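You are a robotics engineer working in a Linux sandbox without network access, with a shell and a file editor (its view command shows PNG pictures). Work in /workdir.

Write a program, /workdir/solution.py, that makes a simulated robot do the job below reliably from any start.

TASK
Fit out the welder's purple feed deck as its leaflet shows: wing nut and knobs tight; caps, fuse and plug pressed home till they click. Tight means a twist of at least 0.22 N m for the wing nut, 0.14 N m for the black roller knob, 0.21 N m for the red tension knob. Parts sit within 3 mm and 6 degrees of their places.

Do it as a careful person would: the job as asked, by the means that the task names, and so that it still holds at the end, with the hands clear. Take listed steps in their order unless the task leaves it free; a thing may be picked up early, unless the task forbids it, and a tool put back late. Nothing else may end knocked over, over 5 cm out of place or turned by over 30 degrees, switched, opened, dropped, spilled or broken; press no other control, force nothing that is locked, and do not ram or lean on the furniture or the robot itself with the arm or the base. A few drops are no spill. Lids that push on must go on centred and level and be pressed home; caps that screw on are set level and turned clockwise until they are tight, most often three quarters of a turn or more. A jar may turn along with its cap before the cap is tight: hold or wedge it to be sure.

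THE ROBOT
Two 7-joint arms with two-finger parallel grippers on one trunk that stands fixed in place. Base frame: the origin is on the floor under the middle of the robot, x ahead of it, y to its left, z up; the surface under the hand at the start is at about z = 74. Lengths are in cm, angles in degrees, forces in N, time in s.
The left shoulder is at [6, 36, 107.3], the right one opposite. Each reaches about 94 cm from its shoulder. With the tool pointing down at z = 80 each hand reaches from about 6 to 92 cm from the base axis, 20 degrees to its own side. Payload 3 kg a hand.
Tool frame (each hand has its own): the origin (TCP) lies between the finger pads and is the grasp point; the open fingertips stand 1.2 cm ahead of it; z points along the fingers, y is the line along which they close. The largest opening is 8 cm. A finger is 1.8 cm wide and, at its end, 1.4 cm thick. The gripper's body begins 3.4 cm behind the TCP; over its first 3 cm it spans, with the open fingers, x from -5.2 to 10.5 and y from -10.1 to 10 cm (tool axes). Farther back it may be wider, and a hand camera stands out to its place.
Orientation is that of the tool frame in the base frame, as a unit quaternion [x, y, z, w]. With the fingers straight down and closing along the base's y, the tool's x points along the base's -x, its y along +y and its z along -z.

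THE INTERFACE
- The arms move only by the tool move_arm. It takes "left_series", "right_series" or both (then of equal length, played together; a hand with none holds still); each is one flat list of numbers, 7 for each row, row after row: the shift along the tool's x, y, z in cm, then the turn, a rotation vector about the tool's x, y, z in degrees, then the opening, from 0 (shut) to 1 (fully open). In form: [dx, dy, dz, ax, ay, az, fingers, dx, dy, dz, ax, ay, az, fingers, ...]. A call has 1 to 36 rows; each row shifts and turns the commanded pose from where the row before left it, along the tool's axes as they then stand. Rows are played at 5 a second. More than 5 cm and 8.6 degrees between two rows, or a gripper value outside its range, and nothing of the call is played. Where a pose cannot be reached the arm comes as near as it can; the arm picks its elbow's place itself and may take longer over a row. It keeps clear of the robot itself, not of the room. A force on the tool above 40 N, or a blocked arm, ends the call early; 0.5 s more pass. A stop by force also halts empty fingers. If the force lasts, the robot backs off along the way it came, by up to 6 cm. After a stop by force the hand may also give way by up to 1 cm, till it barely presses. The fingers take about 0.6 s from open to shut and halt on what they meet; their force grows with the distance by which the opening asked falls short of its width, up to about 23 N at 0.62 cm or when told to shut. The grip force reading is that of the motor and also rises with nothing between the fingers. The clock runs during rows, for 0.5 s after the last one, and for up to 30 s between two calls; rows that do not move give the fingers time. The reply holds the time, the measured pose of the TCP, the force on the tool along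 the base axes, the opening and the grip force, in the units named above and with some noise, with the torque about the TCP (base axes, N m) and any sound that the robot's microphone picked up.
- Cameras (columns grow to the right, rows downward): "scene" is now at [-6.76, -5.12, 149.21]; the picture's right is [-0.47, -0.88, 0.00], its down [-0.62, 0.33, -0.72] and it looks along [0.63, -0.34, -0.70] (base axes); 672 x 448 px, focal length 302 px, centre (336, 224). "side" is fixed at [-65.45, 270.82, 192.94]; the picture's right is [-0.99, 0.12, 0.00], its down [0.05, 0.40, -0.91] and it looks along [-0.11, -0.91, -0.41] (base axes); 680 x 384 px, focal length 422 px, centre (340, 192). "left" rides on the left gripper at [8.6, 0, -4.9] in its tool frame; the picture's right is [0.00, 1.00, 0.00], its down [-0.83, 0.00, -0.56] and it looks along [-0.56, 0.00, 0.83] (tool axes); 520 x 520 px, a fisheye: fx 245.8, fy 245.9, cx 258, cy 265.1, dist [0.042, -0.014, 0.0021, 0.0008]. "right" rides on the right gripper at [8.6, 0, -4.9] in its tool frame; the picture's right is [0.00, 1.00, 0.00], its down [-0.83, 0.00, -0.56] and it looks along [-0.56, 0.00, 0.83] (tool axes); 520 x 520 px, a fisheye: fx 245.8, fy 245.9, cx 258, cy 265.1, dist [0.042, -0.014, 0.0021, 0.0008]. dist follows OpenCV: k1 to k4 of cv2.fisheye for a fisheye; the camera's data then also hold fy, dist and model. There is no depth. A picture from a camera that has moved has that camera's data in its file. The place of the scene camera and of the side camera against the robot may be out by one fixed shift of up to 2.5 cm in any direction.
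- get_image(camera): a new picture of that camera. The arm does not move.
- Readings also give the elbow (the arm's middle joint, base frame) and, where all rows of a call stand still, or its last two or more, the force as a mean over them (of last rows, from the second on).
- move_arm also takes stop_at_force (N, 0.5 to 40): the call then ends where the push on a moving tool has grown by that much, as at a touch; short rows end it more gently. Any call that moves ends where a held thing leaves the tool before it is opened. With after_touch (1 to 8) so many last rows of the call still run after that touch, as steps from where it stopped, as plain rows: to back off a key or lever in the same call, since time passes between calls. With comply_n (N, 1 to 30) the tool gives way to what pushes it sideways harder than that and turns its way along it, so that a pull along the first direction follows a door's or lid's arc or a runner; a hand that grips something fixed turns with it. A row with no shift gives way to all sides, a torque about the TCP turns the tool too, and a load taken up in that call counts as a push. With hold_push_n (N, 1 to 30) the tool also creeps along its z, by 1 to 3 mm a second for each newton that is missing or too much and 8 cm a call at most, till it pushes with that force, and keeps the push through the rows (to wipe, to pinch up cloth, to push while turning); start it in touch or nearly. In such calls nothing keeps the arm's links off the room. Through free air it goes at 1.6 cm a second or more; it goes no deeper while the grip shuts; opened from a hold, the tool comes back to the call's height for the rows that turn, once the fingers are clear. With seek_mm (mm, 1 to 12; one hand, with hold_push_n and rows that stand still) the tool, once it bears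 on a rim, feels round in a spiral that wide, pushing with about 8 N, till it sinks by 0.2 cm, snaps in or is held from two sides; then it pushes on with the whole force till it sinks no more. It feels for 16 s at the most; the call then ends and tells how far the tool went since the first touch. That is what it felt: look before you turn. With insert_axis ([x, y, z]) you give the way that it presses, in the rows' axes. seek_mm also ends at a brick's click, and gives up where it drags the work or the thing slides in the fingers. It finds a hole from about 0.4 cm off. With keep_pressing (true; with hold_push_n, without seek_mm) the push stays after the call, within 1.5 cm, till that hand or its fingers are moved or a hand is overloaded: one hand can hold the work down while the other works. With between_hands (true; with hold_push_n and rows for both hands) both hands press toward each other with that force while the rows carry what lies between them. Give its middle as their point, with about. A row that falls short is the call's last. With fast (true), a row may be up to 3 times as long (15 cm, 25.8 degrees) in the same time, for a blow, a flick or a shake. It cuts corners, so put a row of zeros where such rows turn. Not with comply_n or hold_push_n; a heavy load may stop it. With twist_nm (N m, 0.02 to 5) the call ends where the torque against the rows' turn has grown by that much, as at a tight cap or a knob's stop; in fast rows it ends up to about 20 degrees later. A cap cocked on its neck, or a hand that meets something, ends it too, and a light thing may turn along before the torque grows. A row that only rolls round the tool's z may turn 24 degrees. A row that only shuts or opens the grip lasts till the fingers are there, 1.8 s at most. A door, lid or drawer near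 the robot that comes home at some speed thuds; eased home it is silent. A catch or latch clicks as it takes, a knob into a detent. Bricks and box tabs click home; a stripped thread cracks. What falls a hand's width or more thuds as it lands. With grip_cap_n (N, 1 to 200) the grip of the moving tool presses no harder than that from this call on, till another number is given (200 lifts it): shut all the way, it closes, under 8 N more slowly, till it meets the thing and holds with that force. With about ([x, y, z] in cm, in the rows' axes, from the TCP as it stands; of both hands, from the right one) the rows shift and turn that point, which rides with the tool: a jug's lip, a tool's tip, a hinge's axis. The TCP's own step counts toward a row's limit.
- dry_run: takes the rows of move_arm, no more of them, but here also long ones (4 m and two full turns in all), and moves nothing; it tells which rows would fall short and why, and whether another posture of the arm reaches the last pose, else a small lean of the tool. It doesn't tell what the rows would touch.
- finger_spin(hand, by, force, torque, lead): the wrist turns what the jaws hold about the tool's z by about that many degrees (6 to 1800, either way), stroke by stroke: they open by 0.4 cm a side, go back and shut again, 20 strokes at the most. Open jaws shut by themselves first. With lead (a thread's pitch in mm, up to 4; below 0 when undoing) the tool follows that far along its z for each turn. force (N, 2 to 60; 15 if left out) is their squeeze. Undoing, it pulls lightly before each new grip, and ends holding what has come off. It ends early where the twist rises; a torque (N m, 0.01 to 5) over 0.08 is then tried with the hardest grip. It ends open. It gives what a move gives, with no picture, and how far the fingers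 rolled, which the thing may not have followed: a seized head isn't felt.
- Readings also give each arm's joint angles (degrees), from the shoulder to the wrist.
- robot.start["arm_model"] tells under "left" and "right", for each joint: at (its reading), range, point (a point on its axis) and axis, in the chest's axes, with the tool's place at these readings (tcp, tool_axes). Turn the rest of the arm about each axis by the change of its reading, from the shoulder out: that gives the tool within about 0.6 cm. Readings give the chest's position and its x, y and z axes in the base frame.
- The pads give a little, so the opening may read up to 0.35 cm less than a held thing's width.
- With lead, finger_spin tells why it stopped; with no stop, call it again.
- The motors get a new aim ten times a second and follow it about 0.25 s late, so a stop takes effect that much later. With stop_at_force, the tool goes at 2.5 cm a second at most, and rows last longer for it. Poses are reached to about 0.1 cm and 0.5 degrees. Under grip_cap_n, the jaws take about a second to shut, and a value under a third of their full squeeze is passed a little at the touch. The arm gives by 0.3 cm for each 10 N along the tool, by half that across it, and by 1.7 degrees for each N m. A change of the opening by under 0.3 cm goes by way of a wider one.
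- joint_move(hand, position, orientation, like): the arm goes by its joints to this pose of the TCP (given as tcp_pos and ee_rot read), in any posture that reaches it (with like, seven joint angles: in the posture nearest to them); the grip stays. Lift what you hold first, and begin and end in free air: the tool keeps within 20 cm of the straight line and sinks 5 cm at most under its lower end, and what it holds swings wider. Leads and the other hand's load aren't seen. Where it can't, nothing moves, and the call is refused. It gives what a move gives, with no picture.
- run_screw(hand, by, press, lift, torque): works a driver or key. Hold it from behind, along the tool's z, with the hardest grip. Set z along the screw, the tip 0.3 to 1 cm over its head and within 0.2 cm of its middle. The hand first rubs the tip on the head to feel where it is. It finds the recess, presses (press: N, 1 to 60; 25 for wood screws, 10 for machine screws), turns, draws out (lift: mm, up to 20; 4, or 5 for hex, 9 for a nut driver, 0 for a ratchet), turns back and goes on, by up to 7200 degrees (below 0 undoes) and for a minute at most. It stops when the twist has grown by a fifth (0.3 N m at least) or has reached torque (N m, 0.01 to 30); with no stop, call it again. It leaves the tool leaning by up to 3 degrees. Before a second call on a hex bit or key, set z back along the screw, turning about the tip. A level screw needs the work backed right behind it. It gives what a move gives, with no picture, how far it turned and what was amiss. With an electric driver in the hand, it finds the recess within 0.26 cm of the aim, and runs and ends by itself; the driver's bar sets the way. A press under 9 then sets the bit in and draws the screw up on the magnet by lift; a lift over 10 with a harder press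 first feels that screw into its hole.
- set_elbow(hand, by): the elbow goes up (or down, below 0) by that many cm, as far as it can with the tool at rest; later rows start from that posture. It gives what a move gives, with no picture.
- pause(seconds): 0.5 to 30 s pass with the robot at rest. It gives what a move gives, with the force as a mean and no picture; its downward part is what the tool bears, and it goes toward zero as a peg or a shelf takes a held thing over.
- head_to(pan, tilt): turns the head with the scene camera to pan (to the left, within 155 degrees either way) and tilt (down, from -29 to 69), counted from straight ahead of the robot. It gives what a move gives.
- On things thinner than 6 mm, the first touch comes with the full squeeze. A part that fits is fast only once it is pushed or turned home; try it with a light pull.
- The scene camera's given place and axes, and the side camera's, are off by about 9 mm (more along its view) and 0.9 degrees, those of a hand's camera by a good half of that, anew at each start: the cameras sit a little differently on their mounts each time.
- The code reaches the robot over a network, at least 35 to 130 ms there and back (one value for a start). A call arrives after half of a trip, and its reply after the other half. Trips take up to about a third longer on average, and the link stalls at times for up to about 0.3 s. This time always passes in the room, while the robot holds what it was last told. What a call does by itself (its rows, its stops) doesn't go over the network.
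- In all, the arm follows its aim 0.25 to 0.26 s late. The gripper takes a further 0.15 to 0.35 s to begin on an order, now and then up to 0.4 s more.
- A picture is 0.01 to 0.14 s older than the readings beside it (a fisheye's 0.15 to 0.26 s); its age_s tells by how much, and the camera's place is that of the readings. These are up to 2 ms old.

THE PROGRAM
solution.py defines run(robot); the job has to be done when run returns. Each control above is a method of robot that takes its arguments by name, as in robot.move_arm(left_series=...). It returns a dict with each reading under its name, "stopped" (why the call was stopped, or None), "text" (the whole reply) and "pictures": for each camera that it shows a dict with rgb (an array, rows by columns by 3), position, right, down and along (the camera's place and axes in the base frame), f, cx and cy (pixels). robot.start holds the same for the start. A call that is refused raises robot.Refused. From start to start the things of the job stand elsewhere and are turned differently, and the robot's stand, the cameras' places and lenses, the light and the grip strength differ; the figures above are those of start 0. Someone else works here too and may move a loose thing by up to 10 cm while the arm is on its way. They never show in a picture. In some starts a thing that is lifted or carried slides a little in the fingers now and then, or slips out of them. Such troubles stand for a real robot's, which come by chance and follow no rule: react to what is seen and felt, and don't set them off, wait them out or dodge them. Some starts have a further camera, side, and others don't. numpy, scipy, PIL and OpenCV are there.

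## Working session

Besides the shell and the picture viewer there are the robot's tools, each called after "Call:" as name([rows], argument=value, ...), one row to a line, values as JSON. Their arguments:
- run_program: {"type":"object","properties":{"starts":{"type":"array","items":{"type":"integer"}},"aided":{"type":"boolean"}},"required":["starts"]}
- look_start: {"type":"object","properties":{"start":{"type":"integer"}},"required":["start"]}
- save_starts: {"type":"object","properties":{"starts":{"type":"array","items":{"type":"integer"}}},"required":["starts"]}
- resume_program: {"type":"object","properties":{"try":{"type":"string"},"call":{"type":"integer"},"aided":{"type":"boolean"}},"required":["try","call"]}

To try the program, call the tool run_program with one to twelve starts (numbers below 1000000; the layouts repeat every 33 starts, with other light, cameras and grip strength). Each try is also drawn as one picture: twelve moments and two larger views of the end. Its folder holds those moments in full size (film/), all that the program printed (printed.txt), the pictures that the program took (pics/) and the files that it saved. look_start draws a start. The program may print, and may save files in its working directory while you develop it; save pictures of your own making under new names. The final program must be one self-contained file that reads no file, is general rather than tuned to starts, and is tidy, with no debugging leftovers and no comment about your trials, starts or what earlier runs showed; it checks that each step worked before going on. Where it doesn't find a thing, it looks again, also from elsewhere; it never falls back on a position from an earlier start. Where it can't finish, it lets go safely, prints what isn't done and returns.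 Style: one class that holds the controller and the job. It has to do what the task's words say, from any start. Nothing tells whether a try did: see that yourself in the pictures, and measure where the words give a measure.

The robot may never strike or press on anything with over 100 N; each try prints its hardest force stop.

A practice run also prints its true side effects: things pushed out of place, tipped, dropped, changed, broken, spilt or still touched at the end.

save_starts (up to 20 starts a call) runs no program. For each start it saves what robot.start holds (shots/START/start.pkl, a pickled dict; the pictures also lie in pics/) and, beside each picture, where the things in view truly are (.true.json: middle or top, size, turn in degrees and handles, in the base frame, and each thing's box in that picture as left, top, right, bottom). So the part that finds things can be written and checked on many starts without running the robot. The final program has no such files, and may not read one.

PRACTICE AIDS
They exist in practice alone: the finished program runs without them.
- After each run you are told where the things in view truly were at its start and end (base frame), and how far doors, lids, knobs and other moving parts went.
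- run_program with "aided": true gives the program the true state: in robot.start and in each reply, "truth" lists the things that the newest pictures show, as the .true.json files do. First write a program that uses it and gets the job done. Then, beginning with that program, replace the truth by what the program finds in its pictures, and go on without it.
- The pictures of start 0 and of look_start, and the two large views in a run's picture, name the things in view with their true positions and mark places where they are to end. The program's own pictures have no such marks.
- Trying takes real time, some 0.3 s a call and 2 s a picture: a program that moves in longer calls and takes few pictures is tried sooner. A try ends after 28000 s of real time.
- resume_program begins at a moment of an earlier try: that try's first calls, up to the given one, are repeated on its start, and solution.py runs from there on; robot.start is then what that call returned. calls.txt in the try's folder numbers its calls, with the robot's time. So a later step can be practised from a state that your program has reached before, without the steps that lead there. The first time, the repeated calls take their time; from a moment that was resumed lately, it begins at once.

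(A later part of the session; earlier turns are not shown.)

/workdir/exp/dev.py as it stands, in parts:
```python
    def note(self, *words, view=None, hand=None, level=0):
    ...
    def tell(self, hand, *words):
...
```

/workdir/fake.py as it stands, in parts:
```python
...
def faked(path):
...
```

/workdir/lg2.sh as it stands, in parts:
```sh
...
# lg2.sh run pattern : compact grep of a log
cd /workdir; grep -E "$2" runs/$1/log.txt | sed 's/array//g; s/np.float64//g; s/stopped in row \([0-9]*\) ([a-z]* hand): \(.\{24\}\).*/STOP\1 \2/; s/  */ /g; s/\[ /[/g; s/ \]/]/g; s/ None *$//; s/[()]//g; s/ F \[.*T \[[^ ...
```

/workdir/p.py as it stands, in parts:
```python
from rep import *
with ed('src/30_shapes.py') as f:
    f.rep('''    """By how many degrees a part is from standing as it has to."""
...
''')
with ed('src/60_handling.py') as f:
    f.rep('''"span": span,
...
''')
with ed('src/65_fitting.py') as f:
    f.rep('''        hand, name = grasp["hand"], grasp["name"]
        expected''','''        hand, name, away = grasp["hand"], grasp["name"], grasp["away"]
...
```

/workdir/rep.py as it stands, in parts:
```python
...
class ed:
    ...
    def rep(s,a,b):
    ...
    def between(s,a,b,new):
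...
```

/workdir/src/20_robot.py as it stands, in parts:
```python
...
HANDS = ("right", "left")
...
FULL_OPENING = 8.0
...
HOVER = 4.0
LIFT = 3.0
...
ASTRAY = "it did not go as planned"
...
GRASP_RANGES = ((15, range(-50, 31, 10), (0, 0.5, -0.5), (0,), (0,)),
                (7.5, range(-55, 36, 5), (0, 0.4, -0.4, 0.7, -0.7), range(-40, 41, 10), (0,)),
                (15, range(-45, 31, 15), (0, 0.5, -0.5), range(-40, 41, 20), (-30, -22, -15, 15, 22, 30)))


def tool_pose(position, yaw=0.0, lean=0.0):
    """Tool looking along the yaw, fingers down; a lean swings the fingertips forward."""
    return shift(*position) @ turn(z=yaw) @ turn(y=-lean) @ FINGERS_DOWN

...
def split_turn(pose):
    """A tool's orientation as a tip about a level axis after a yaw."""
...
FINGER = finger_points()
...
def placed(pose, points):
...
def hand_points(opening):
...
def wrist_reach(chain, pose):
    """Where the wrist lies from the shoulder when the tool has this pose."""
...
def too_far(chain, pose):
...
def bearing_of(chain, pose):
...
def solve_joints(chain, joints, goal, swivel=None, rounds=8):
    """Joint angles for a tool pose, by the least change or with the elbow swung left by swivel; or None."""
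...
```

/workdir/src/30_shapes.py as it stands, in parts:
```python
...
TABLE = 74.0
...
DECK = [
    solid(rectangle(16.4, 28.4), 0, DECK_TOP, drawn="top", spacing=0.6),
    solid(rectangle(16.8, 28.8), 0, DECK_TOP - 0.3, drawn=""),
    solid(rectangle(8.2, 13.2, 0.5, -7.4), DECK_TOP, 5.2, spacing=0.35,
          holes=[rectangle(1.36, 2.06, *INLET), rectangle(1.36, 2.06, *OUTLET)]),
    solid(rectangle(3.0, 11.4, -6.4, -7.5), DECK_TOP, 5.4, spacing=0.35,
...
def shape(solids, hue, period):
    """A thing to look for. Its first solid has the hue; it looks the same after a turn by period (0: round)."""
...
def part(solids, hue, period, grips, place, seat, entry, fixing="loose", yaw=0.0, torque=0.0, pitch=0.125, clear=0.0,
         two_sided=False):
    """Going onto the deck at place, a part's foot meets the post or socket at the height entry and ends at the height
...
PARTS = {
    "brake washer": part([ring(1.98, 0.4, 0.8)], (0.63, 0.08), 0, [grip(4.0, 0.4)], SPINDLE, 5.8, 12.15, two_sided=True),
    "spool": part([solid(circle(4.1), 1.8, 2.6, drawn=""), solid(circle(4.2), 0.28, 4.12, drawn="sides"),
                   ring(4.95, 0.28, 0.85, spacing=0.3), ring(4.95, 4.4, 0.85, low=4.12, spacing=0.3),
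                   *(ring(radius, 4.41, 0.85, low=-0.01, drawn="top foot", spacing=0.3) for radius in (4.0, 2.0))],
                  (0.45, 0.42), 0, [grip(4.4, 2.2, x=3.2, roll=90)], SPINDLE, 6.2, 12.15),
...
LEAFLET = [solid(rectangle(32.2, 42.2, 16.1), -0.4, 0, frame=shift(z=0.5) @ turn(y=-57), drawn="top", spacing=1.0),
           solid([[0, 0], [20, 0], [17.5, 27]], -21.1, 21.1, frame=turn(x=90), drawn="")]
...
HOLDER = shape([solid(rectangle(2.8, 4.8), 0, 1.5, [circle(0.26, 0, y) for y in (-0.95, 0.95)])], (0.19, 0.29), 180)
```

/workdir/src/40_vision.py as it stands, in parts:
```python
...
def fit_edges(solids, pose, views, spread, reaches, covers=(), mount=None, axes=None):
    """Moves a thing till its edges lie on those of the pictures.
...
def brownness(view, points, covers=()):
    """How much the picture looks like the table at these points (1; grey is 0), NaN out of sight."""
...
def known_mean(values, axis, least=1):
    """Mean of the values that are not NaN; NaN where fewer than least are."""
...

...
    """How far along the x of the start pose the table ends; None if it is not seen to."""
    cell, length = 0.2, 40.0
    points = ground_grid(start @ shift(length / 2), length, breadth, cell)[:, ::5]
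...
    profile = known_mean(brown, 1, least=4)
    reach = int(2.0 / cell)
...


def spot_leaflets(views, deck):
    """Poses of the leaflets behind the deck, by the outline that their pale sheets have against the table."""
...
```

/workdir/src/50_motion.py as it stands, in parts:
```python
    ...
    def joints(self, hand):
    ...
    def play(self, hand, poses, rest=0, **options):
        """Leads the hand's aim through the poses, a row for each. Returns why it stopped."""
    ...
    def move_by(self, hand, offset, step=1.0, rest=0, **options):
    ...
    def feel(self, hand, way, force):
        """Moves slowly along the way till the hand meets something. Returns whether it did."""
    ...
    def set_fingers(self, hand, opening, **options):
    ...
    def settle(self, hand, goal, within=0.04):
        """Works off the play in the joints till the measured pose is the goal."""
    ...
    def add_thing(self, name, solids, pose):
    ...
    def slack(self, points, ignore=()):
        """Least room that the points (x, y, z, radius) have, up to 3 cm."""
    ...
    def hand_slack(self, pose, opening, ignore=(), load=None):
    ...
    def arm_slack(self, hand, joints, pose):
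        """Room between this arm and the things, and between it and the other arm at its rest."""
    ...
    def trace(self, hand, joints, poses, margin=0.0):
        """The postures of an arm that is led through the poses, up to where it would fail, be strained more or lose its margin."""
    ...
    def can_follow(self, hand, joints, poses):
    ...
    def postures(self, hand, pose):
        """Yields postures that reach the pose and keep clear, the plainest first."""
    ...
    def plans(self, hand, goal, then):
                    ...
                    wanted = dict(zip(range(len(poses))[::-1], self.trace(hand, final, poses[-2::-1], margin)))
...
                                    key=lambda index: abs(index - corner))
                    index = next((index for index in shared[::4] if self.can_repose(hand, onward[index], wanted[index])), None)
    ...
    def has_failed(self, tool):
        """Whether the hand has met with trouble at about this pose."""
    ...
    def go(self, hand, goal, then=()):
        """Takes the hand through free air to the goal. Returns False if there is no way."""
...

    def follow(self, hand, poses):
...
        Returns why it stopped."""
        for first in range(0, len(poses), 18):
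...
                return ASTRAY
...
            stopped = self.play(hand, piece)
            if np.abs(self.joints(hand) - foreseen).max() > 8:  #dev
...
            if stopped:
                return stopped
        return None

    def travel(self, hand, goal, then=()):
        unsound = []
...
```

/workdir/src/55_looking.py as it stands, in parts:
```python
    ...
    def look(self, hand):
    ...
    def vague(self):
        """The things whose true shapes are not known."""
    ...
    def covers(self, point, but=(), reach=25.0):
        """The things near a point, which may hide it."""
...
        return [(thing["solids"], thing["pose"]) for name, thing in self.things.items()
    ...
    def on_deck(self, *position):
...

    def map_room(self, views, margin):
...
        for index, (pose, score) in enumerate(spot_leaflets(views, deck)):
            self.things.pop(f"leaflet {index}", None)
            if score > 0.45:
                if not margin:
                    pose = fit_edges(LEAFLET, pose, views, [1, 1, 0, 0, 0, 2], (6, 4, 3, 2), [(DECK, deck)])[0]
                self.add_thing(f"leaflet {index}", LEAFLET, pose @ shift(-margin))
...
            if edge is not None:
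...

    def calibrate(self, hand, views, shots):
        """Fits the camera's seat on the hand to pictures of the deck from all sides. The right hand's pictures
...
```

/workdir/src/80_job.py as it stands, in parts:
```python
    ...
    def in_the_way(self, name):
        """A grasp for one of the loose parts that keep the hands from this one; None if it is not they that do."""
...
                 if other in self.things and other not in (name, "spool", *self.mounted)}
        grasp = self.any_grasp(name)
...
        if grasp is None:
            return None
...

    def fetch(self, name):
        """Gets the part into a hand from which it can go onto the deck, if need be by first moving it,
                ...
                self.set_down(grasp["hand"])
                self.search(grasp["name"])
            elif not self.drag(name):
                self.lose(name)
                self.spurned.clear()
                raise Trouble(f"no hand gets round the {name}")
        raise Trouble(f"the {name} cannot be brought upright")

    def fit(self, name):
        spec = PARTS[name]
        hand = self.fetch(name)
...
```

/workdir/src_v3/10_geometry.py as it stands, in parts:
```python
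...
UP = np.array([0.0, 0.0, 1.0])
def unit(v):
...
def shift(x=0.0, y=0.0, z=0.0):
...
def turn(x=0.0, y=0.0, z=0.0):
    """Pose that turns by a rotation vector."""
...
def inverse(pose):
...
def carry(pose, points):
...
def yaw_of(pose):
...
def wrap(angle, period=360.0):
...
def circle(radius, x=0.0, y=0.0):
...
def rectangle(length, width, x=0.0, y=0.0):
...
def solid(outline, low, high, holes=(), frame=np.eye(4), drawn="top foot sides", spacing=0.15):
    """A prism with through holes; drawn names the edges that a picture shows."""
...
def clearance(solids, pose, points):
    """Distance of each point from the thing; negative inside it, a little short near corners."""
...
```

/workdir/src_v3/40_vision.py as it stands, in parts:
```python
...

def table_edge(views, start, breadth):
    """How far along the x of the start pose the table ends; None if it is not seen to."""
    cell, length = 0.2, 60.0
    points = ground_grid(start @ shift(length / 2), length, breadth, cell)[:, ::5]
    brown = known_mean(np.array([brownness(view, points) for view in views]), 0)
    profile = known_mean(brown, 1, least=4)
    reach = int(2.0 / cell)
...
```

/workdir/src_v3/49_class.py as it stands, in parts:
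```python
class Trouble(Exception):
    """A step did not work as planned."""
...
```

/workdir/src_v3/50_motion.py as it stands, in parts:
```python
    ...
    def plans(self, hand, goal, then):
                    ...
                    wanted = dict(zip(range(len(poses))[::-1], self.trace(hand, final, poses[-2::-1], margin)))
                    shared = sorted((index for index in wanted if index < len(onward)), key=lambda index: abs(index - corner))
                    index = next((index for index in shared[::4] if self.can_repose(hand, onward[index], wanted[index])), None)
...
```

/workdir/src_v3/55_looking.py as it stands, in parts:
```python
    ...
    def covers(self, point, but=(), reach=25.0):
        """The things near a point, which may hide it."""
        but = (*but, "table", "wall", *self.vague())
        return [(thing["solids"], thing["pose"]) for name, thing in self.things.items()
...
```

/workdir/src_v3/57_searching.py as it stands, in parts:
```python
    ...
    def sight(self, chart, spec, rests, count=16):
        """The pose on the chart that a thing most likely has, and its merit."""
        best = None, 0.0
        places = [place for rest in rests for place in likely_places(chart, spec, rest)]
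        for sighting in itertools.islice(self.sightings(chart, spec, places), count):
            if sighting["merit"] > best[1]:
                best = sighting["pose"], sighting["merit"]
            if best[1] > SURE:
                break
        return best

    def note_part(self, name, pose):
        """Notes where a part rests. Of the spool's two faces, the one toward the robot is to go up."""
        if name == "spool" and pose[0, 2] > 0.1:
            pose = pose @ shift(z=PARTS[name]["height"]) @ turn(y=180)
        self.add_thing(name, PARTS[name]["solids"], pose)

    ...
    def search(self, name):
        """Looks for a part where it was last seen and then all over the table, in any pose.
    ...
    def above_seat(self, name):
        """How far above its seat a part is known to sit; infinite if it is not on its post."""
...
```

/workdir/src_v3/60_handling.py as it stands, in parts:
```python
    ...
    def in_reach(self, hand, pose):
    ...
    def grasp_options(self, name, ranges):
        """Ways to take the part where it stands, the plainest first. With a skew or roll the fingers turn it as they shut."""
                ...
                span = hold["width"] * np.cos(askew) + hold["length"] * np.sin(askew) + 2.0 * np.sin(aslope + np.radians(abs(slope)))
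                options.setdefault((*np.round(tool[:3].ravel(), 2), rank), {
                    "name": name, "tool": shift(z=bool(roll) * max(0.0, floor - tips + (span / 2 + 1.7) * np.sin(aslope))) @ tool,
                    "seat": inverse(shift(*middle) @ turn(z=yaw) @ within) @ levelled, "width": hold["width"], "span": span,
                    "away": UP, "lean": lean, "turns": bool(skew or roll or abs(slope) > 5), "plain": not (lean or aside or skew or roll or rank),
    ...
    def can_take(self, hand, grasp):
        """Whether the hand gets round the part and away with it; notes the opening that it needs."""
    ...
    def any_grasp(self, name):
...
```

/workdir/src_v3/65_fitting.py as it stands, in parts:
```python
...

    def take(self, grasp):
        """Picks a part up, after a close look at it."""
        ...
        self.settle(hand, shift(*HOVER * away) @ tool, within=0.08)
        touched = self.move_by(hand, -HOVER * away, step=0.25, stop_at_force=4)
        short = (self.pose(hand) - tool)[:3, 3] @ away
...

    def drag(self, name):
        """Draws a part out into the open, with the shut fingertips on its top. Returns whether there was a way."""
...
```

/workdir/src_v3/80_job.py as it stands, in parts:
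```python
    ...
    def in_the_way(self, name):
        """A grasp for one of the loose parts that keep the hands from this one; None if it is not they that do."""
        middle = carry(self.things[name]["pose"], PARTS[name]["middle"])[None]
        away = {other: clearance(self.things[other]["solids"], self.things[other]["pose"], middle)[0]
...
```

```bash
cd /workdir; cat > e.py <<'EOF'
from rep import *
with ed('src/40_vision.py') as f:
    f.rep('def table_edge(views, start, breadth):','def table_edge(views, start, breadth, covers=()):')
    f.rep('cell, length = 0.2, 60.0','cell, length = 0.2, 40.0')
    f.rep('brown = known_mean(np.array([brownness(view, points) for view in views]), 0)\n    profile','brown = known_mean(np.array([brownness(view, points, covers) for view in views]), 0)\n    profile')
with ed('src/30_shapes.py') as f:
    f.rep('HOLDER = shape(','WALL = [solid(rectangle(20, 300, 10), -TABLE, 150, drawn="")]\nHOLDER = shape(')
with ed('src/55_looking.py') as f:
    f.rep('but = (*but, "table", "wall", *self.vague())','but = (*but, "table", "side wall", "back wall", *self.vague())')
    f.between('    def map_room(self, views, margin):','    def calibrate(','''    def map_room(self, views, margin):
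        """Notes the leaflets behind the deck and the walls at the table's edges; with a margin, only roughly."""
        deck, leaflets = self.on_deck(), []
        for index, (pose, score) in enumerate(spot_leaflets(views, deck)):
            self.things.pop(f"leaflet {index}", None)
            if score > 0.45:
                if not margin:
                    pose = fit_edges(LEAFLET, pose, views, [1, 1, 0, 0, 0, 2], (6, 4, 3, 2), [(DECK, deck)])[0]
                self.add_thing(f"leaflet {index}", LEAFLET, pose @ shift(-margin))
                leaflets.append((LEAFLET, pose))
            self.note("leaflet", pose[:2, 3] - deck[:2, 3], yaw_of(pose), score)  #dev
        walls = [("side wall", deck @ turn(z=-90) @ shift(20, -5), 50), ("back wall", deck @ shift(25, -30), 14)]
        for name, start, breadth in walls[:1 if margin else 2]:
            edge = table_edge(views, start, breadth, leaflets)
            self.note(name, edge)  #dev
            if edge is not None:
                self.add_thing(name, WALL, start @ shift(edge + 0.5 - margin))

''')
with ed('src/50_motion.py') as f:
    f.between('    def follow(self, hand, poses):','    def travel(','''    def follow(self, hand, poses):
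        """Plays a long way piece by piece, each only if it is safe from the posture that the arm has come to.
        Returns why it stopped."""
        for first in range(0, len(poses), 18):
            piece = poses[first:first + 18]
            if len(self.trace(hand, self.joints(hand), piece, margin=-9.0)) <= len(piece):
                return ASTRAY
            foreseen = self.trace(hand, self.joints(hand), piece, margin=-9.0)[-1]  #dev
            stopped = self.play(hand, piece)
            if np.abs(self.joints(hand) - foreseen).max() > 8:  #dev
                self.note("DRIFT", len(piece), len(poses) - first, self.joints(hand), foreseen)  #dev
            if stopped:
                return stopped
        return None

''')
    f.rep('''shared = sorted((index for index in wanted if index < len(onward)), key=lambda index: abs(index - corner))''',
          '''shared = sorted((index for index in wanted if index < len(onward) and abs(wanted[index][1]) > 3),
                                    key=lambda index: abs(index - corner))''')
with ed('src/80_job.py') as f:
    f.between('''        middle = carry(self.things[name]["pose"], PARTS[name]["middle"])[None]''','    def fetch(','''        loose = {other: self.things.pop(other) for other in PARTS
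                 if other in self.things and other not in (name, "spool", *self.mounted)}
        grasp = self.any_grasp(name)
        self.things.update(loose)
        if grasp is None:
            return None
        hand = placed(grasp["tool"], hand_points(grasp["opening"]))
        room = {other: (clearance(thing["solids"], thing["pose"], hand[:, :3]) - hand[:, 3]).min() for other, thing in loose.items()}
        return next(filter(None, (self.any_grasp(other) for other in sorted(room, key=room.get) if room[other] < 1)), None)

''')
with ed('src/60_handling.py') as f:
    f.rep('''                options.setdefault((*np.round(tool[:3].ravel(), 2), rank), {
                    "name": name, "tool": shift(z=bool(roll) * max(0.0, floor - tips + (span / 2 + 1.7) * np.sin(aslope))) @ tool,
''','''                raised = bool(roll) * max(0.0, floor - tips + (span / 2 + 1.7) * np.sin(aslope))
                if roll and tips + raised + hold["width"] / 2 * np.sin(aslope) > self.things[name]["high"][2] - 0.55:
                    continue
                options.setdefault((*np.round(tool[:3].ravel(), 2), rank), {
                    "name": name, "tool": shift(z=raised) @ tool,
''')
    f.between('    def take(self, grasp):','        touched = self.move_by(hand, -HOVER','''    def close_in(self, hand, name, opening, away, path):
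        """Takes the hand to a little away from the start of a path at a part, and has a close look at the part.
        Returns that start, corrected by what is seen."""
        expected = self.things[name]["pose"]
        self.set_fingers(hand, opening)
        if not self.go(hand, shift(*HOVER * away) @ path[0], path):
            self.spurned.append(path[0])
            raise Trouble(f"the {hand} hand finds no way to the {name}")
        if self.refit(name, [self.look(hand)]) < 0.45:
            self.lose(name)
            raise Trouble(f"the {name} is not where it was")
        tool = self.things[name]["pose"] @ inverse(expected) @ path[0]
        if self.hand_slack(tool, opening) < -0.1:
            raise Trouble(f"the {name} has to be reached in another way")
        self.settle(hand, shift(*HOVER * away) @ tool, within=0.08)
        return tool

    def take(self, grasp):
        """Picks a part up."""
        hand, name, away = grasp["hand"], grasp["name"], grasp["away"]
        lift = LIFT + max(0.0, PARTS[name]["travel"] - self.above_seat(name))
        self.note("TAKE", name, hand, "lean", grasp["lean"], "yaw", split_turn(grasp["tool"])[1], "opening", grasp["opening"], "turns", grasp["turns"])  #dev
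        tool = self.close_in(hand, name, grasp["opening"], away, [grasp["tool"]])
''')
    f.between('    def drag(self, name):',None,'''    def sweep(self, name, way, behind):
        """A hand and a path on which its shut fingertips take a part along the way, from behind it or on its top; or None."""
        corners = carry(self.things[name]["pose"], PARTS[name]["corners"])
        middle, along = carry(self.things[name]["pose"], PARTS[name]["middle"]), unit(way)
        floor, top = corners[:, 2].min(), corners[:, 2].max()
        for (lean, roll), yaw in itertools.product(SLANTS, range(0, 360, 90)):
            tool = turn(z=np.degrees(np.arctan2(way[1], way[0])) + yaw) @ turn(x=roll) @ tool_pose((0, 0, 0), 0, lean)
            tips = carry(tool, hand_points(0)[:2 * len(FINGER), :3])
            tips = tips[tips[:, 2] < tips[:, 2].min() + (top - floor if behind else 0.05)]
            contact = np.r_[tips.mean(0)[:2], tips[:, 2].min()]
            back = behind * (((tips - contact) @ along).max() + ((middle - corners) @ along).max() + 0.4)
            tool = shift(*np.r_[middle[:2], (floor if behind else top) + 0.15] - back * along - contact) @ tool
            hands = [hand for hand in HANDS if not too_far(self.chain[hand], tool)]
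            path = [shift(*share * (way + 0.4 * behind * along)) @ tool for share in np.linspace(0, 1, 7)]
            if hands and not self.has_failed(tool) \\
                    and all(self.hand_slack(shift(z=height) @ tool, 0) > 0.09 for height in (0, 1, 2.5, HOVER)) \\
                    and all(self.hand_slack(pose, 0, [name]) > 0.09 for pose in (*path, shift(z=HOVER) @ path[-1])):
                for hand in hands:
                    if any(self.can_follow(hand, joints, path) for joints in self.postures(hand, shift(z=HOVER) @ tool)):
                        return hand, path
        return None

    def is_handy(self, name, way):
        """Whether a hand would get round the part if that were shifted by way."""
        thing = self.things[name]
        self.add_thing(name, thing["solids"], shift(*way) @ thing["pose"])
        handy = any(self.can_take(hand, grasp) for grasp in self.grasp_options(name, GRASP_RANGES[0]) for hand in HANDS)
        self.things[name] = thing
        return handy

    def sweeps(self, name):
        """Yields the sweeps that get a part out into the open and within reach, the most promising first."""
        corners = carry(self.things[name]["pose"], PARTS[name]["corners"])
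        foot = np.r_[corners.mean(0)[:2], corners[:, 2].min()]
        body = np.c_[corners + 0.1 * UP, np.zeros(len(corners))]
        least = min(0.0, self.slack(body, [name])) - 0.1

        def cost(way):
            reach = min(np.hypot(*(foot + way - self.chain[hand]["points"][0])[:2]) for hand in HANDS)
            return 0.7 * max(0.0, reach - 72) - min(self.openness(foot + way, name), 8.0) + 0.1 * np.linalg.norm(way)

        ways = sorted((np.r_[offset, 0] for length in (3.0, 6.0, 10.0) for offset in circle(length)), key=cost)
        ways = [way for way in ways if all(self.slack(placed(shift(*share * way), body), [name]) > least
                                           for share in np.linspace(0, 1, 9))][:30]
        partial = []
        for behind, way in itertools.product((True, False), ways):
            sweep = self.sweep(name, way, behind)
            if sweep and self.is_handy(name, way):
                yield (*sweep, behind)
            elif sweep:
                partial.append((*sweep, behind))
        yield from partial

    def drag(self, name):
        """Draws a part that no hand gets round to a better place. Returns whether there was a way."""
        hand, path, behind = next(self.sweeps(name), (None, None, None))
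        if hand is None:
            return False
        way = (path[-1] - path[0])[:3, 3]
        self.note("DRAG", name, hand, way, behind, *split_turn(path[0]))  #dev
        tool = self.close_in(hand, name, 0.0, UP, path)
        self.spurned.append(tool)
        self.lose(name)
        self.move_by(hand, (0.5 - HOVER) * UP, step=0.25, stop_at_force=4)
        if self.pose(hand)[2, 3] < tool[2, 3] + 0.7:
            self.settle(hand, shift(z=0.5) @ tool, within=0.08)
            self.feel(hand, -1.0 * UP, force=4)
            self.tell(hand, "touched", self.pose(hand)[2, 3] - tool[2, 3])  #dev
            if behind:
                self.move_by(hand, 0.3 * UP)
            self.move_by(hand, way, step=0.3, stop_at_force=12)
            self.last_seen[name] = self.last_seen[name] + (self.pose(hand) - tool)[:3, 3] * [1, 1, 0]
            self.tell(hand, "dragged", self.pose(hand)[2, 3] - tool[2, 3])  #dev
            self.move_by(hand, -0.3 * behind * unit(way))
        self.move_by(hand, HOVER * UP, step=0.7)
        return True
''')
with ed('src/20_robot.py') as f:
    f.rep('''15, 22, 30)))

''','''15, 22, 30)))

# The leans and rolls with which the fingertips may push a part, the slightest first.
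SLANTS = sorted(itertools.product((0, 15, -15, 30, -30, -42, -50), (0, 12, -12, 24, -24)), key=lambda slant: np.hypot(*slant))

''')
EOF
python3 e.py && ./build.sh exp/quiet.py exp/dev.py exp/r6.py; grep -n '"wall"' src/*.py; cat > t63.py <<'EOF'
from fake import *
def upd(j):
    if 'wall' in j.things: j.things['side wall']=j.things.pop('wall'); j.add_thing('back wall',WALL,j.on_deck(45.4))
    return j
if __name__=='__main__':
  for run,ck,name in (('034_start29','pressure_arm','idler bearing'),('034_start31','pressure_arm','idler bearing'),('034_start26','green_cap','yellow cap'),('034_start18','black_knob','inlet guide'),('034_start0','red_knob','fuse')):
    j=upd(faked(f'runs/{run}/ck_{ck}.pkl')); t=time.time()
    g=j.any_grasp(name); print(run,'any',g and (g['lean'],round(split_turn(g['tool'])[1]),round(np.linalg.norm(split_turn(g['tool'])[0]))),round(time.time()-t)); t=time.time()
    g=j.in_the_way(name); print('  in the way',g and g['name'],round(time.time()-t)); t=time.time()
    for h,path,behind in itertools.islice(j.sweeps(name),3):
        way=(path[-1]-path[0])[:3,3]; print('  sweep',h,way,behind,*split_turn(path[0]),j.is_handy(name,way),round(time.time()-t))
EOF
python3 t63.py
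```

```text
Traceback (most recent call last):
  File "/workdir/e.py", line 70, in <module>
        f.between('    def take(self, grasp):','        touched = self.move_by(hand, -HOVER','''    def close_in(self, hand, name, opening, away, path):
        ~~~~~~~~~^^^^^^^^^^^^^^^^^^^^^^^^^^^^^^^^^^^^^^^^^^^^^^^^^^^^^^^^^^^^^^^^^^^^^^^^^^^^^^^^^^^^^^^^^^^^^^^^^^^^^^^^^^^^^^^^^^^^^^^^^^^^^^^^^^^^^^^
            """Takes the hand to a little away from the start of a path at a part, and has a close look at the part.
            ^^^^^^^^^^^^^^^^^^^^^^^^^^^^^^^^^^^^^^^^^^^^^^^^^^^^^^^^^^^^^^^^^^^^^^^^^^^^^^^^^^^^^^^^^^^^^^^^^^^^^^^^
    ...<20 lines>...
            tool = self.close_in(hand, name, grasp["opening"], away, [grasp["tool"]])
            ^^^^^^^^^^^^^^^^^^^^^^^^^^^^^^^^^^^^^^^^^^^^^^^^^^^^^^^^^^^^^^^^^^^^^^^^^
    ''')
    ^^^^
  File "/workdir/rep.py", line 8, in between
    i=s.s.index(a); k=s.s.index(b,i+1) if b else len(s.s); s.s=s.s[:i]+new+s.s[k:]
ValueError: substring not found
Traceback (most recent call last):
  File "/workdir/t63.py", line 7, in <module>
    j=upd(faked(f'runs/{run}/ck_{ck}.pkl')); t=time.time()
  File "/workdir/t63.py", line 3, in upd
    if 'wall' in j.things: j.things['side wall']=j.things.pop('wall'); j.add_thing('back wall',WALL,j.on_deck(45.4))
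                                                                                               ^^^^
NameError: name 'WALL' is not defined
```

```bash
cd /workdir; grep -n "def take\|touched = \|def close_in\|def drag\|def sweep\|raised" src/60_handling.py | cut -c1-170; grep -n "WALL\|SLANTS" src/*.py | cut -c1-140; diff -q src src_v3; ls -la --time-style=full-iso src | cut -c30-
```

```text
src/30_shapes.py:139:WALL = [solid(rectangle(20, 300, 10), -TABLE, 150, drawn="")]
src/55_looking.py:83:                self.add_thing(name, WALL, start @ shift(edge + 0.5 - margin))
Files src/20_robot.py and src_v3/20_robot.py differ
Files src/30_shapes.py and src_v3/30_shapes.py differ
Files src/40_vision.py and src_v3/40_vision.py differ
Files src/50_motion.py and src_v3/50_motion.py differ
Files src/55_looking.py and src_v3/55_looking.py differ
Files src/80_job.py and src_v3/80_job.py differ

96 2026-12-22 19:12:20.480895232 +0000 .
96 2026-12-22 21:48:18.944329332 +0000 ..
45 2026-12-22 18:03:09.419726839 +0000 10_geometry.py
20 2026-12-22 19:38:22.524286152 +0000 20_robot.py
01 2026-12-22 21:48:18.919273930 +0000 30_shapes.py
69 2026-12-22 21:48:18.918672678 +0000 40_vision.py
99 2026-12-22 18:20:49.567487335 +0000 45_finding.py
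76 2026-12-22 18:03:09.420708393 +0000 49_class.py
38 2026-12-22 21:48:18.920342813 +0000 50_motion.py
30 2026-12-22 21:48:18.919833408 +0000 55_looking.py
10 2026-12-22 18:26:29.707867698 +0000 57_searching.py
36 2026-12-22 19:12:08.320479128 +0000 60_handling.py
53 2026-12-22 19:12:20.480895232 +0000 65_fitting.py
12 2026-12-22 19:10:34.120336828 +0000 70_mounting.py
19 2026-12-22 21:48:18.920714669 +0000 80_job.py
```

```bash
cd /workdir; python3 - <<'EOF'
s=open('e.py').read()
i=s.index("with ed('src/60_handling.py')")
t="from rep import *\n"+s[i:]
t=t.replace("    f.between('    def take(self, grasp):'","with ed('src/65_fitting.py') as f:\n    f.between('    def take(self, grasp):'")
open('e.py','w').write(t)
EOF
python3 e.py && ./build.sh exp/quiet.py exp/dev.py exp/r6.py && timeout 550 python3 t63.py
```

```text
034_start29 any None 14
  in the way None 14
  sweep right [ 1.55 -5.8   0.  ] False [ 15.23 -11.56   0.  ] -166.58552915229862 True 16
  sweep right [-1.7   2.94  0.  ] True [17.71 -7.22  0.  ] -151.5855291522986 False 23
  sweep right [ 0.78 -2.9   0.  ] False [ 15.23 -11.56   0.  ] -166.58552915229862 False 24
034_start31 any None 6
  in the way red knob 4
034_start26 any None 2
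  in the way None 2
034_start18 any (30, 60, 41) 4
  in the way None 3
  sweep right [-2.12 -2.12  0.  ] False [ 16.69 -44.2    0.  ] -125.67081765237944 False 4
  sweep right [-2.12  2.12  0.  ] False [ 23.82 -48.51   0.  ] -123.67903306591438 False 4
034_start0 any (15, -115, 15) 1
  in the way None 1
  sweep right [-6.18  1.66  0.  ] True [-31.99  -2.69   0.  ] -108.22634287141834 True 1
  sweep right [-6.4  0.   0. ] True [-15.   0.   0.] -90.00000000000001 True 2
  sweep right [-10.4   0.    0. ] True [-15.   0.   0.] -90.00000000000001 True 2
```

```bash
cd /workdir; cat > t64.py <<'EOF'
from t63 import *
j=upd(faked('runs/034_start26/ck_green_cap.pkl')); name='yellow cap'; P=j.things[name]['pose']; c=P[:3,3]
print('handy at',[(dx,dy) for dx in (0,-2,-4,-6,-9) for dy in (0,-2,-3.5,-5,-6) if j.is_handy(name,np.array([dx,dy,0.]))])
true=[LEAFLET[0],solid(rectangle(20,42.2,10),0,.5,drawn=''),solid([[0, 0], [18, 0], [17.5, 27]], -15, 15, frame=turn(x=90), drawn="")]
for model in ('wedge','true'):
  if model=='true': j.add_thing('leaflet 0',true,j.things['leaflet 0']['pose'])
  for label,spot in (('behind',c+[1.4,0,0]),('left',c+[0,1.4,0]),('top',c+[0,0,1.2])):
    for w in (0,4,8):
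      ok=[]; H=hand_points(w)
      for yaw,lean,roll in itertools.product(range(-180,180,10),range(-50,36,5),range(-48,49,4)):
        t=turn(z=yaw)@turn(x=roll)@tool_pose((0,0,0),0,lean)
        if -t[0,2]>-.35: continue
        p=carry(t,H[:,:3]); F=p[:2*len(FINGER)]; low=F[F[:,2].argmin()]; need=max(.15,low[2]-(p[:,2]-H[:,3]).min()+.15)
        if need>(.85 if label!='top' else 1.35): continue
        t=shift(*spot+[0,0,need*(label!='top')]-low)@t
        if too_far(j.chain['right'],t): continue
        if all(j.hand_slack(shift(z=h)@t,w,[name,'table'])>.15 for h in (0,2,4,8,12)) and j.in_reach('right',t): ok.append((yaw,lean,roll,round(need,1)))
      print(model,label,w,len(ok),sorted(ok,key=lambda o:o[3])[:5],flush=True)
EOF
timeout 560 python3 t64.py | sed 's/np.float64//g'
```

```text
handy at [(0, -5), (-2, -5), (-2, -6), (-4, 0), (-4, -2), (-4, -3.5), (-4, -5), (-4, -6), (-6, 0), (-6, -2), (-6, -3.5), (-6, -5), (-6, -6), (-9, 0), (-9, -2), (-9, -3.5), (-9, -5), (-9, -6)]
wedge behind 0 0 []
wedge behind 4 0 []
wedge behind 8 0 []
wedge left 0 0 []
wedge left 4 0 []
wedge left 8 0 []
wedge top 0 7 [(-130, -45, 24, (1.2)), (80, 0, -36, (1.2)), (90, 0, -36, (1.2)), (60, 25, -32, (1.3)), (90, -5, -36, (1.3))]
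wedge top 4 10 [(-140, -45, 28, (0.8)), (80, 0, -44, (1.1)), (-140, -50, 28, (1.2)), (50, 35, -36, (1.2)), (60, 25, -40, (1.2))]
wedge top 8 2 [(-180, -45, 4, (0.2)), (-180, -40, 4, (0.2))]
true behind 0 0 []
true behind 4 0 []
true behind 8 0 []
true left 0 0 []
true left 4 0 []
true left 8 0 []
true top 0 7 [(-130, -45, 24, (1.2)), (80, 0, -36, (1.2)), (90, 0, -36, (1.2)), (60, 25, -32, (1.3)), (90, -5, -36, (1.3))]
true top 4 11 [(-150, -50, 20, (0.3)), (-140, -45, 28, (0.8)), (80, 0, -44, (1.1)), (-140, -50, 28, (1.2)), (50, 35, -36, (1.2))]
true top 8 2 [(-180, -45, 4, (0.2)), (-180, -40, 4, (0.2))]
```

```bash
cd /workdir; cat > t65.py <<'EOF'
from t63 import *
j=upd(faked('runs/034_start26/ck_green_cap.pkl')); name='yellow cap'; P=j.things[name]['pose']; c=P[:3,3]; ch=j.chain['right']
for yaw,lean in ((0,25),(0,30),(0,35),(180,-30),(180,-35),(180,-40),(180,-45),(170,-38),(190,-38)):
    t=tool_pose((0,0,0),yaw,lean); H=hand_points(8); F=carry(t,H[:2*len(FINGER),:3]); F=F[F[:,1]>0]; F=F[F[:,2]<F[:,2].min()+1.2]
    ct=np.r_[F.mean(0)[:2],F[:,2].min()]; back=(ct[0]-F[:,0]).max()+.7+.3
    t=shift(*c+[back,0,.15]-ct)@t
    per={n:round(min(j.hand_slack(shift(z=h)@t,8,[o for o in j.things if o!=n]) for h in (0,2,4,8)),2) for n in j.things}
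    b=bearing_of(ch,t); far=np.hypot(*wrist_reach(ch,t)[:2]); q0=np.array([b,far-40,0,215-1.7*far,0,55,wrap(-(split_turn(t)[1]-b)+45)-45])
    Q=[solve_joints(ch,q0,t,s,rounds=30) for s in (0,30,-30)]
    print(yaw,lean,'back %.1f'%back,{k:v for k,v in per.items() if v<.5},'%.1f'%np.linalg.norm(wrist_reach(ch,t)),[(q.round().astype(int).tolist(),round(j.arm_slack('right',q,t),1)) for q in Q[:2] if q is not None])
EOF
python3 t65.py | sed 's/np.float64//g'
```

```text
0 25 back 2.0 {'table': (0.1), 'leaflet 0': (0.32), 'yellow cap': (0.28)} 83.2 []
0 30 back 2.0 {'table': (0.1), 'leaflet 0': (0.3), 'yellow cap': (0.28)} 81.8 []
0 35 back 2.0 {'table': (0.1), 'leaflet 0': (0.27), 'yellow cap': (0.23)} 80.5 []
180 -30 back 2.0 {'table': (0.1), 'leaflet 0': (0.3), 'yellow cap': (0.28)} 81.8 []
180 -35 back 2.0 {'table': (0.1), 'leaflet 0': (0.27), 'yellow cap': (0.23)} 80.5 []
180 -40 back 2.1 {'table': (0.1), 'leaflet 0': (0.25), 'yellow cap': (0.14)} 79.4 []
180 -45 back 1.9 {'table': (0.1), 'leaflet 0': (0.23), 'yellow cap': (0.04)} 78.3 []
170 -38 back 2.2 {'table': (0.1), 'leaflet 0': (-1.01), 'yellow cap': (0.2)} 79.0 []
190 -38 back 2.2 {'table': (0.1), 'yellow cap': (0.2), 'side wall': (-0.58)} 81.3 []
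```

```bash
cd /workdir; cat > e.py <<'EOF'
from rep import *
with ed('src/20_robot.py') as f:
    f.rep('(0, 12, -12, 24, -24)), key','(0, 12, -12, 24, -24, 36, -36)), key')
with ed('src/65_fitting.py') as f:
    f.rep('back = behind * (((tips - contact) @ along).max() + ((middle - corners) @ along).max() + 0.4)','back = ((tips - contact) @ along).max() + ((middle - corners) @ along).max() + 0.4 if behind else 0.3')
EOF
python3 e.py && ./build.sh exp/quiet.py exp/dev.py exp/r6.py; cat > t66.py <<'EOF'
from t63 import *
for run,ck,name in (('034_start26','green_cap','yellow cap'),('034_start29','pressure_arm','idler bearing')):
    j=upd(faked(f'runs/{run}/ck_{ck}.pkl')); t=time.time()
    for h,path,behind in itertools.islice(j.sweeps(name),3):
        way=(path[-1]-path[0])[:3,3]; print('  sweep',h,way,behind,*split_turn(path[0]),j.is_handy(name,way),round(time.time()-t))
EOF
python3 t66.py; ls exp; cat exp/r5.py 2>/dev/null | head -20; grep -n "CHECKPOINT green cap\|CHECKPOINT pressure arm" runs/034_start{26,29,31}/log.txt
```

```text
  sweep right [ 1.55 -5.8   0.  ] False [26.63 -8.85  0.  ] -168.2058479665731 True 15
  sweep right [-1.7   2.94  0.  ] True [17.71 -7.22  0.  ] -151.5855291522986 False 20
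  sweep right [ 0.78 -2.9   0.  ] False [26.63 -8.85  0.  ] -168.2058479665731 False 23
aid.py
closeups.py
dev.py
dev_a.py
dev_b.py
drop.py
flat.py
m1.py
m2.py
quiet.py
r0.py
r1.py
r2.py
r3.py
r4.py
r5.py
r6.py
r7.py
r8.py
survey.py
world.py

def run(robot):
    j=FeedDeckFitter.resumed(robot,'/workdir/runs/024_start13/ck_spool_in.pkl'); h='left'
    j.tell(h,'held'); j.set_fingers(h,8); j.tell(h,'open'); j.look(h); j.note(j.true('spool'))
    for k in range(14):
        j.move_by(h,-.3*j.aim[h][:3,2],rest=2); j.note(k,(inverse(j.on_deck())@j.pose(h))[:3,3],j.force(h),j.state[h+'_ft_torque'])
        if k in (3,6,8,10,13) or np.linalg.norm(j.force(h))>14: j.look(h); j.note(j.true('spool'))
        if np.linalg.norm(j.force(h))>14: break
runs/034_start26/log.txt:274:[611] 982.9 CHECKPOINT pressure arm
runs/034_start26/log.txt:305:[674] 1069.5 CHECKPOINT green cap
runs/034_start29/log.txt:274:[559] 941.9 CHECKPOINT pressure arm
runs/034_start31/log.txt:244:[514] 823.5 CHECKPOINT pressure arm
```

```bash
cd /workdir; cat > t65.py <<'EOF'
from t63 import *
j=upd(faked('runs/034_start26/ck_green_cap.pkl')); name='yellow cap'; P=j.things[name]['pose']; c=P[:3,3]; ch=j.chain['right']
print(ch['points'][0],c)
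for back in (0.3,0,-.3):
  ok=[]
  for w,yaw,lean,roll in itertools.product((0,4,8),range(-180,180,15),(0,10,-10,20,-20,30,-30,35,-36,-42,-48),range(-42,43,6)):
    t=turn(z=yaw)@turn(x=roll)@tool_pose((0,0,0),0,lean)
    if t[0,2]<.45: continue
    for side in ((0,1) if w and not roll else (None,)):
      F=carry(t,hand_points(w)[:2*len(FINGER),:3]); 
      if side is not None: F=F[side*len(FINGER):][:len(FINGER)]
      F=F[F[:,2]<F[:,2].min()+.05]; ct=np.r_[F.mean(0)[:2],F[:,2].min()]
      T=shift(*c+[back,0,1.28+.1]-ct)@t
      if too_far(ch,T) or j.hand_slack(T,w,[name])<.09: continue
      if all(j.hand_slack(shift(z=h)@T,w,[name])>.09 for h in (2,4,8,12)) and j.in_reach('right',T): ok.append((w,yaw,lean,roll,side,round(j.hand_slack(T,w,[name]),1),round(next(j.postures('right',T))[3])))
  print(back,ok)
EOF
python3 t65.py | sed 's/np.float64//g'
```

```text
[  5.98 -36.   107.32] [ 93.68 -44.17  74.  ]
0.3 [(0, -135, -48, 24, None, (0.1), 31), (8, -180, -42, 0, 1, (0.5), 37), (8, -180, -48, 6, None, (0.1), 36)]
0 [(0, -135, -48, 24, None, (0.1), 36), (0, 60, 30, -30, None, (0.3), 32), (0, 90, 0, -36, None, (0.3), 37), (0, 90, 10, -36, None, (0.1), 31), (0, 105, -10, -36, None, (0.1), 37), (4, 60, 20, -42, None, (0.2), 36), (8, -180, -42, 0, 1, (0.5), 41), (8, -180, -48, 0, 1, (0.5), 39), (8, -180, -48, 6, None, (0.1), 39)]
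-0.3 [(0, -135, -48, 18, None, (0.4), 32), (0, -135, -48, 24, None, (0.1), 39), (0, 60, 30, -30, None, (0.3), 37), (0, 90, 0, -36, None, (0.3), 41), (0, 90, 10, -36, None, (0.1), 37), (0, 105, 0, -36, None, (0.3), 34), (0, 105, -10, -36, None, (0.1), 41), (0, 120, -10, -36, None, (0.1), 32), (4, -135, -42, 30, None, (0.2), 30), (4, -135, -48, 30, None, (0.3), 34), (4, 45, 35, -30, None, (0.2), 30), (4, 60, 20, -42, None, (0.2), 35), (4, 75, 20, -42, None, (0.2), 33), (4, 90, 0, -42, None, (0.6), 35), (4, 90, 10, -42, None, (0.5), 30), (4, 105, -10, -42, None, (0.5), 35), (8, -180, -36, 0, 1, (0.5), 37), (8, -180, -42, 0, 1, (0.5), 44), (8, -180, -48, 6, None, (0.1), 41), (8, -150, -42, 30, None, (0.5), 31), (8, -135, -48, 42, None, (0.3), 32), (8, 0, 35, 0, 0, (0.5), 34)]
```

```bash
cd /workdir; cat > e.py <<'EOF'
from rep import *
with ed('src/20_robot.py') as f:
    f.rep('(0, 12, -12, 24, -24, 36, -36)), key','(0, 12, -12, 24, -24)), key')
with ed('src/65_fitting.py') as f:
    f.between('    def sweep(self, name, way, behind):','    def is_handy(','''    def sweep(self, name, way, behind):
        """How the shut fingertips, or one open one, can take a part along the way, from behind it or on its top; or None."""
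        corners = carry(self.things[name]["pose"], PARTS[name]["corners"])
        middle, along = carry(self.things[name]["pose"], PARTS[name]["middle"]), unit(way)
        floor, top = corners[:, 2].min(), corners[:, 2].max()
        for sides, (lean, roll), yaw in itertools.product(((1, -1), (1,), (-1,)), SLANTS, range(0, 360, 90)):
            opening = FULL_OPENING * (len(sides) == 1)
            tool = turn(z=np.degrees(np.arctan2(way[1], way[0])) + yaw) @ turn(x=roll) @ tool_pose((0, 0, 0), 0, lean)
            tips = carry(tool, np.vstack([(FINGER[:, :3] + [0, opening / 2, 0]) * [1, side, 1] for side in sides]))
            tips = tips[tips[:, 2] < tips[:, 2].min() + (top - floor if behind else 0.05)]
            contact = np.r_[tips.mean(0)[:2], tips[:, 2].min()]
            back = ((tips - contact) @ along).max() + ((middle - corners) @ along).max() + 0.4 if behind else 0.3
            tool = shift(*np.r_[middle[:2], (floor if behind else top) + 0.15] - back * along - contact) @ tool
            hands = [hand for hand in HANDS if not too_far(self.chain[hand], tool)]
            path = [shift(*share * (way + 0.4 * behind * along)) @ tool for share in np.linspace(0, 1, 7)]
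            if hands and not self.has_failed(tool) \\
                    and all(self.hand_slack(shift(z=height) @ tool, opening) > 0.09 for height in (0, 1, 2.5, HOVER, 10)) \\
                    and all(self.hand_slack(pose, opening, [name]) > 0.09 for pose in (*path, shift(z=HOVER) @ path[-1])):
                for hand in hands:
                    if any(self.can_follow(hand, joints, path) for joints in self.postures(hand, shift(z=HOVER) @ tool)):
                        return {"hand": hand, "opening": opening, "path": path, "behind": behind}
        return None

''')
    f.between('    def sweeps(self, name):','        corners = carry','''    def best_sweep(self, name):
        """The sweep that is most likely to get a part out into the open and within reach; None if there is none."""
''')
    f.between('        partial = []\n','        self.spurned.append(tool)','''        best = None
        for behind, way in itertools.product((True, False), ways):
            sweep = self.sweep(name, way, behind)
            if sweep and self.is_handy(name, way):
                return sweep
            best = best or sweep
        return best

    def drag(self, name, hand, opening, path, behind):
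        """Draws a part that no hand gets round to a better place."""
        way = (path[-1] - path[0])[:3, 3]
        self.note("DRAG", name, hand, opening, way, behind, *split_turn(path[0]))  #dev
        tool = self.close_in(hand, name, opening, UP, path)
''')
    f.rep('''        self.move_by(hand, HOVER * UP, step=0.7)
        return True
''','''        self.move_by(hand, HOVER * UP, step=0.7)
''')
with ed('src/80_job.py') as f:
    f.rep('''                self.search(grasp["name"])
            elif not self.drag(name):
                self.lose(name)
                self.spurned.clear()
                raise Trouble(f"no hand gets round the {name}")
''','''                self.search(grasp["name"])
                continue
            sweep = self.best_sweep(name)
            if sweep is None:
                self.lose(name)
                self.spurned.clear()
                raise Trouble(f"no hand gets round the {name}")
            self.drag(name, **sweep)
''')
EOF
python3 e.py && ./build.sh exp/quiet.py exp/dev.py exp/r6.py; cat > t66.py <<'EOF'
from t63 import *
for run,ck,name in (('034_start26','green_cap','yellow cap'),('034_start29','pressure_arm','idler bearing')):
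    j=upd(faked(f'runs/{run}/ck_{ck}.pkl')); t=time.time(); s=j.best_sweep(name)
    if s: path=s['path']; way=(path[-1]-path[0])[:3,3]; print('  sweep',s['hand'],s['opening'],way,s['behind'],*split_turn(path[0]),j.is_handy(name,way),round(time.time()-t))
    else: print(None,time.time()-t)
EOF
python3 t66.py; cat exp/r7.py exp/r8.py | head -30
```

```text
None 10.440231800079346
  sweep right 8.0 [-1.55 -5.8   0.  ] False [-15.23 -11.56   0.  ] 166.5855291522986 True 29

def run(robot):
    import pickle
    j=FeedDeckFitter(Spy(robot)); h='left'; rng=np.random.default_rng(int(abs(j.pose('left')[0,3])*100)); data=[]
    j.add_thing("table",[solid(rectangle(110,300),-5,12,drawn="")],shift(75,0,TABLE))
    j.park('right'); 
    play=j.play
    def logged(hand,poses,rest=0,**o):
        poses=list(poses)
        for i in range(0,len(poses),3):
            q=j.joints(hand); a=j.aim[hand]; r=play(hand,poses[i:i+3]); data.append(('rows',q,a,poses[i:i+3],j.joints(hand),j.pose(hand),j.state['time']))
            if r: return r
    j.play=logged
    call=j.call
    def lcall(hand,control,/,**a):
        q=j.joints(hand); r=call(hand,control,**a)
        if control=='joint_move': data.append(('jm',q,a['like'],None,j.joints(hand),j.pose(hand),j.state['time']))
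        return r
    j.call=lcall
    while j.state['time']<200:
        goal=tool_pose((rng.uniform(32,70),rng.uniform(5,52),rng.uniform(90,100)),rng.uniform(-180,180),rng.choice([0,0,20,-24,-45]))
        try: j.travel(h,goal)
        except Trouble as e: print(e)
    pickle.dump((j.chain[h],data),open('elbow.pkl','wb'))
def run(robot):
    import pickle
    pickle.dump({k:v for k,v in robot.start.items() if k!='pictures'},open('state.pkl','wb'))
```

```bash
cd /workdir; cat > t65.py <<'EOF'
from t63 import *
j=upd(faked('runs/034_start26/ck_green_cap.pkl')); name='yellow cap'; P=j.things[name]['pose']; c=P[:3,3]; ch=j.chain['right']; way=np.array([-6.,0,0])
t=tool_pose((0,0,0),180,-42); F=carry(t,(FINGER[:,:3]+[0,4,0])*[1,-1,1]); F=F[F[:,2]<F[:,2].min()+.05]; ct=np.r_[F.mean(0)[:2],F[:,2].min()]; print(ct)
T=shift(*c+[.3,0,1.28+.15]-ct)@t
for h in (0,1,2.5,4,10): print(h,{n:round(v,2) for n in j.things if (v:=j.hand_slack(shift(z=h)@T,8,[o for o in j.things if o!=n]))<.6},[q.round() for q in j.postures('right',shift(z=h)@T)][:2])
path=[shift(*s*way)@T for s in np.linspace(0,1,7)]
print([round(j.hand_slack(p,8,[name]),2) for p in path])
for q in j.postures('right',shift(z=4)@T): print([a.round() for a in j.trace('right',q,path)])
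EOF
python3 t65.py | sed 's/np.float64//g; s/array//g'
```

```text
[ 0.13  4.7  -1.49]
0 {'leaflet 0': (0.52), 'yellow cap': (0.1), 'side wall': (0.57)} [([  -8.,   86.,   -0.,   37.,   20.,   16., -205.]), ([ -17.,   88.,   21.,   37.,  -18.,   16., -188.])]
1 {'leaflet 0': (0.52), 'side wall': (0.57)} [([ -18.,   85.,   20.,   41.,  -18.,   15., -187.])]
2.5 {'leaflet 0': (0.56), 'side wall': (0.57)} [([ -19.,   82.,   20.,   46.,  -19.,   14., -186.]), ([ -26.,   87.,   39.,   42.,  -50.,   19., -174.])]
4 {'leaflet 0': (0.56), 'side wall': (0.57)} [([ -19.,   79.,   20.,   49.,  -21.,   14., -184.]), ([ -27.,   84.,   39.,   45.,  -51.,   19., -172.])]
10 {'side wall': (0.57)} [([ -22.,   70.,   21.,   57.,  -23.,   15., -181.])]
[(0.52), (0.5), (0.51), (0.48), (0.48), (0.46), (0.48)]
[([ -19.,   79.,   20.,   49.,  -21.,   14., -184.]), ([ -17.,   88.,   21.,   37.,  -20.,   16., -187.]), ([ -19.,   83.,   20.,   48.,  -21.,   11., -184.]), ([ -20.,   79.,   19.,   55.,  -22.,    8., -182.])]
[([ -27.,   84.,   39.,   45.,  -51.,   19., -172.]), ([ -23.,   93.,   41.,   33.,  -48.,   21., -179.]), ([ -27.,   88.,   38.,   44.,  -53.,   17., -171.])]
```

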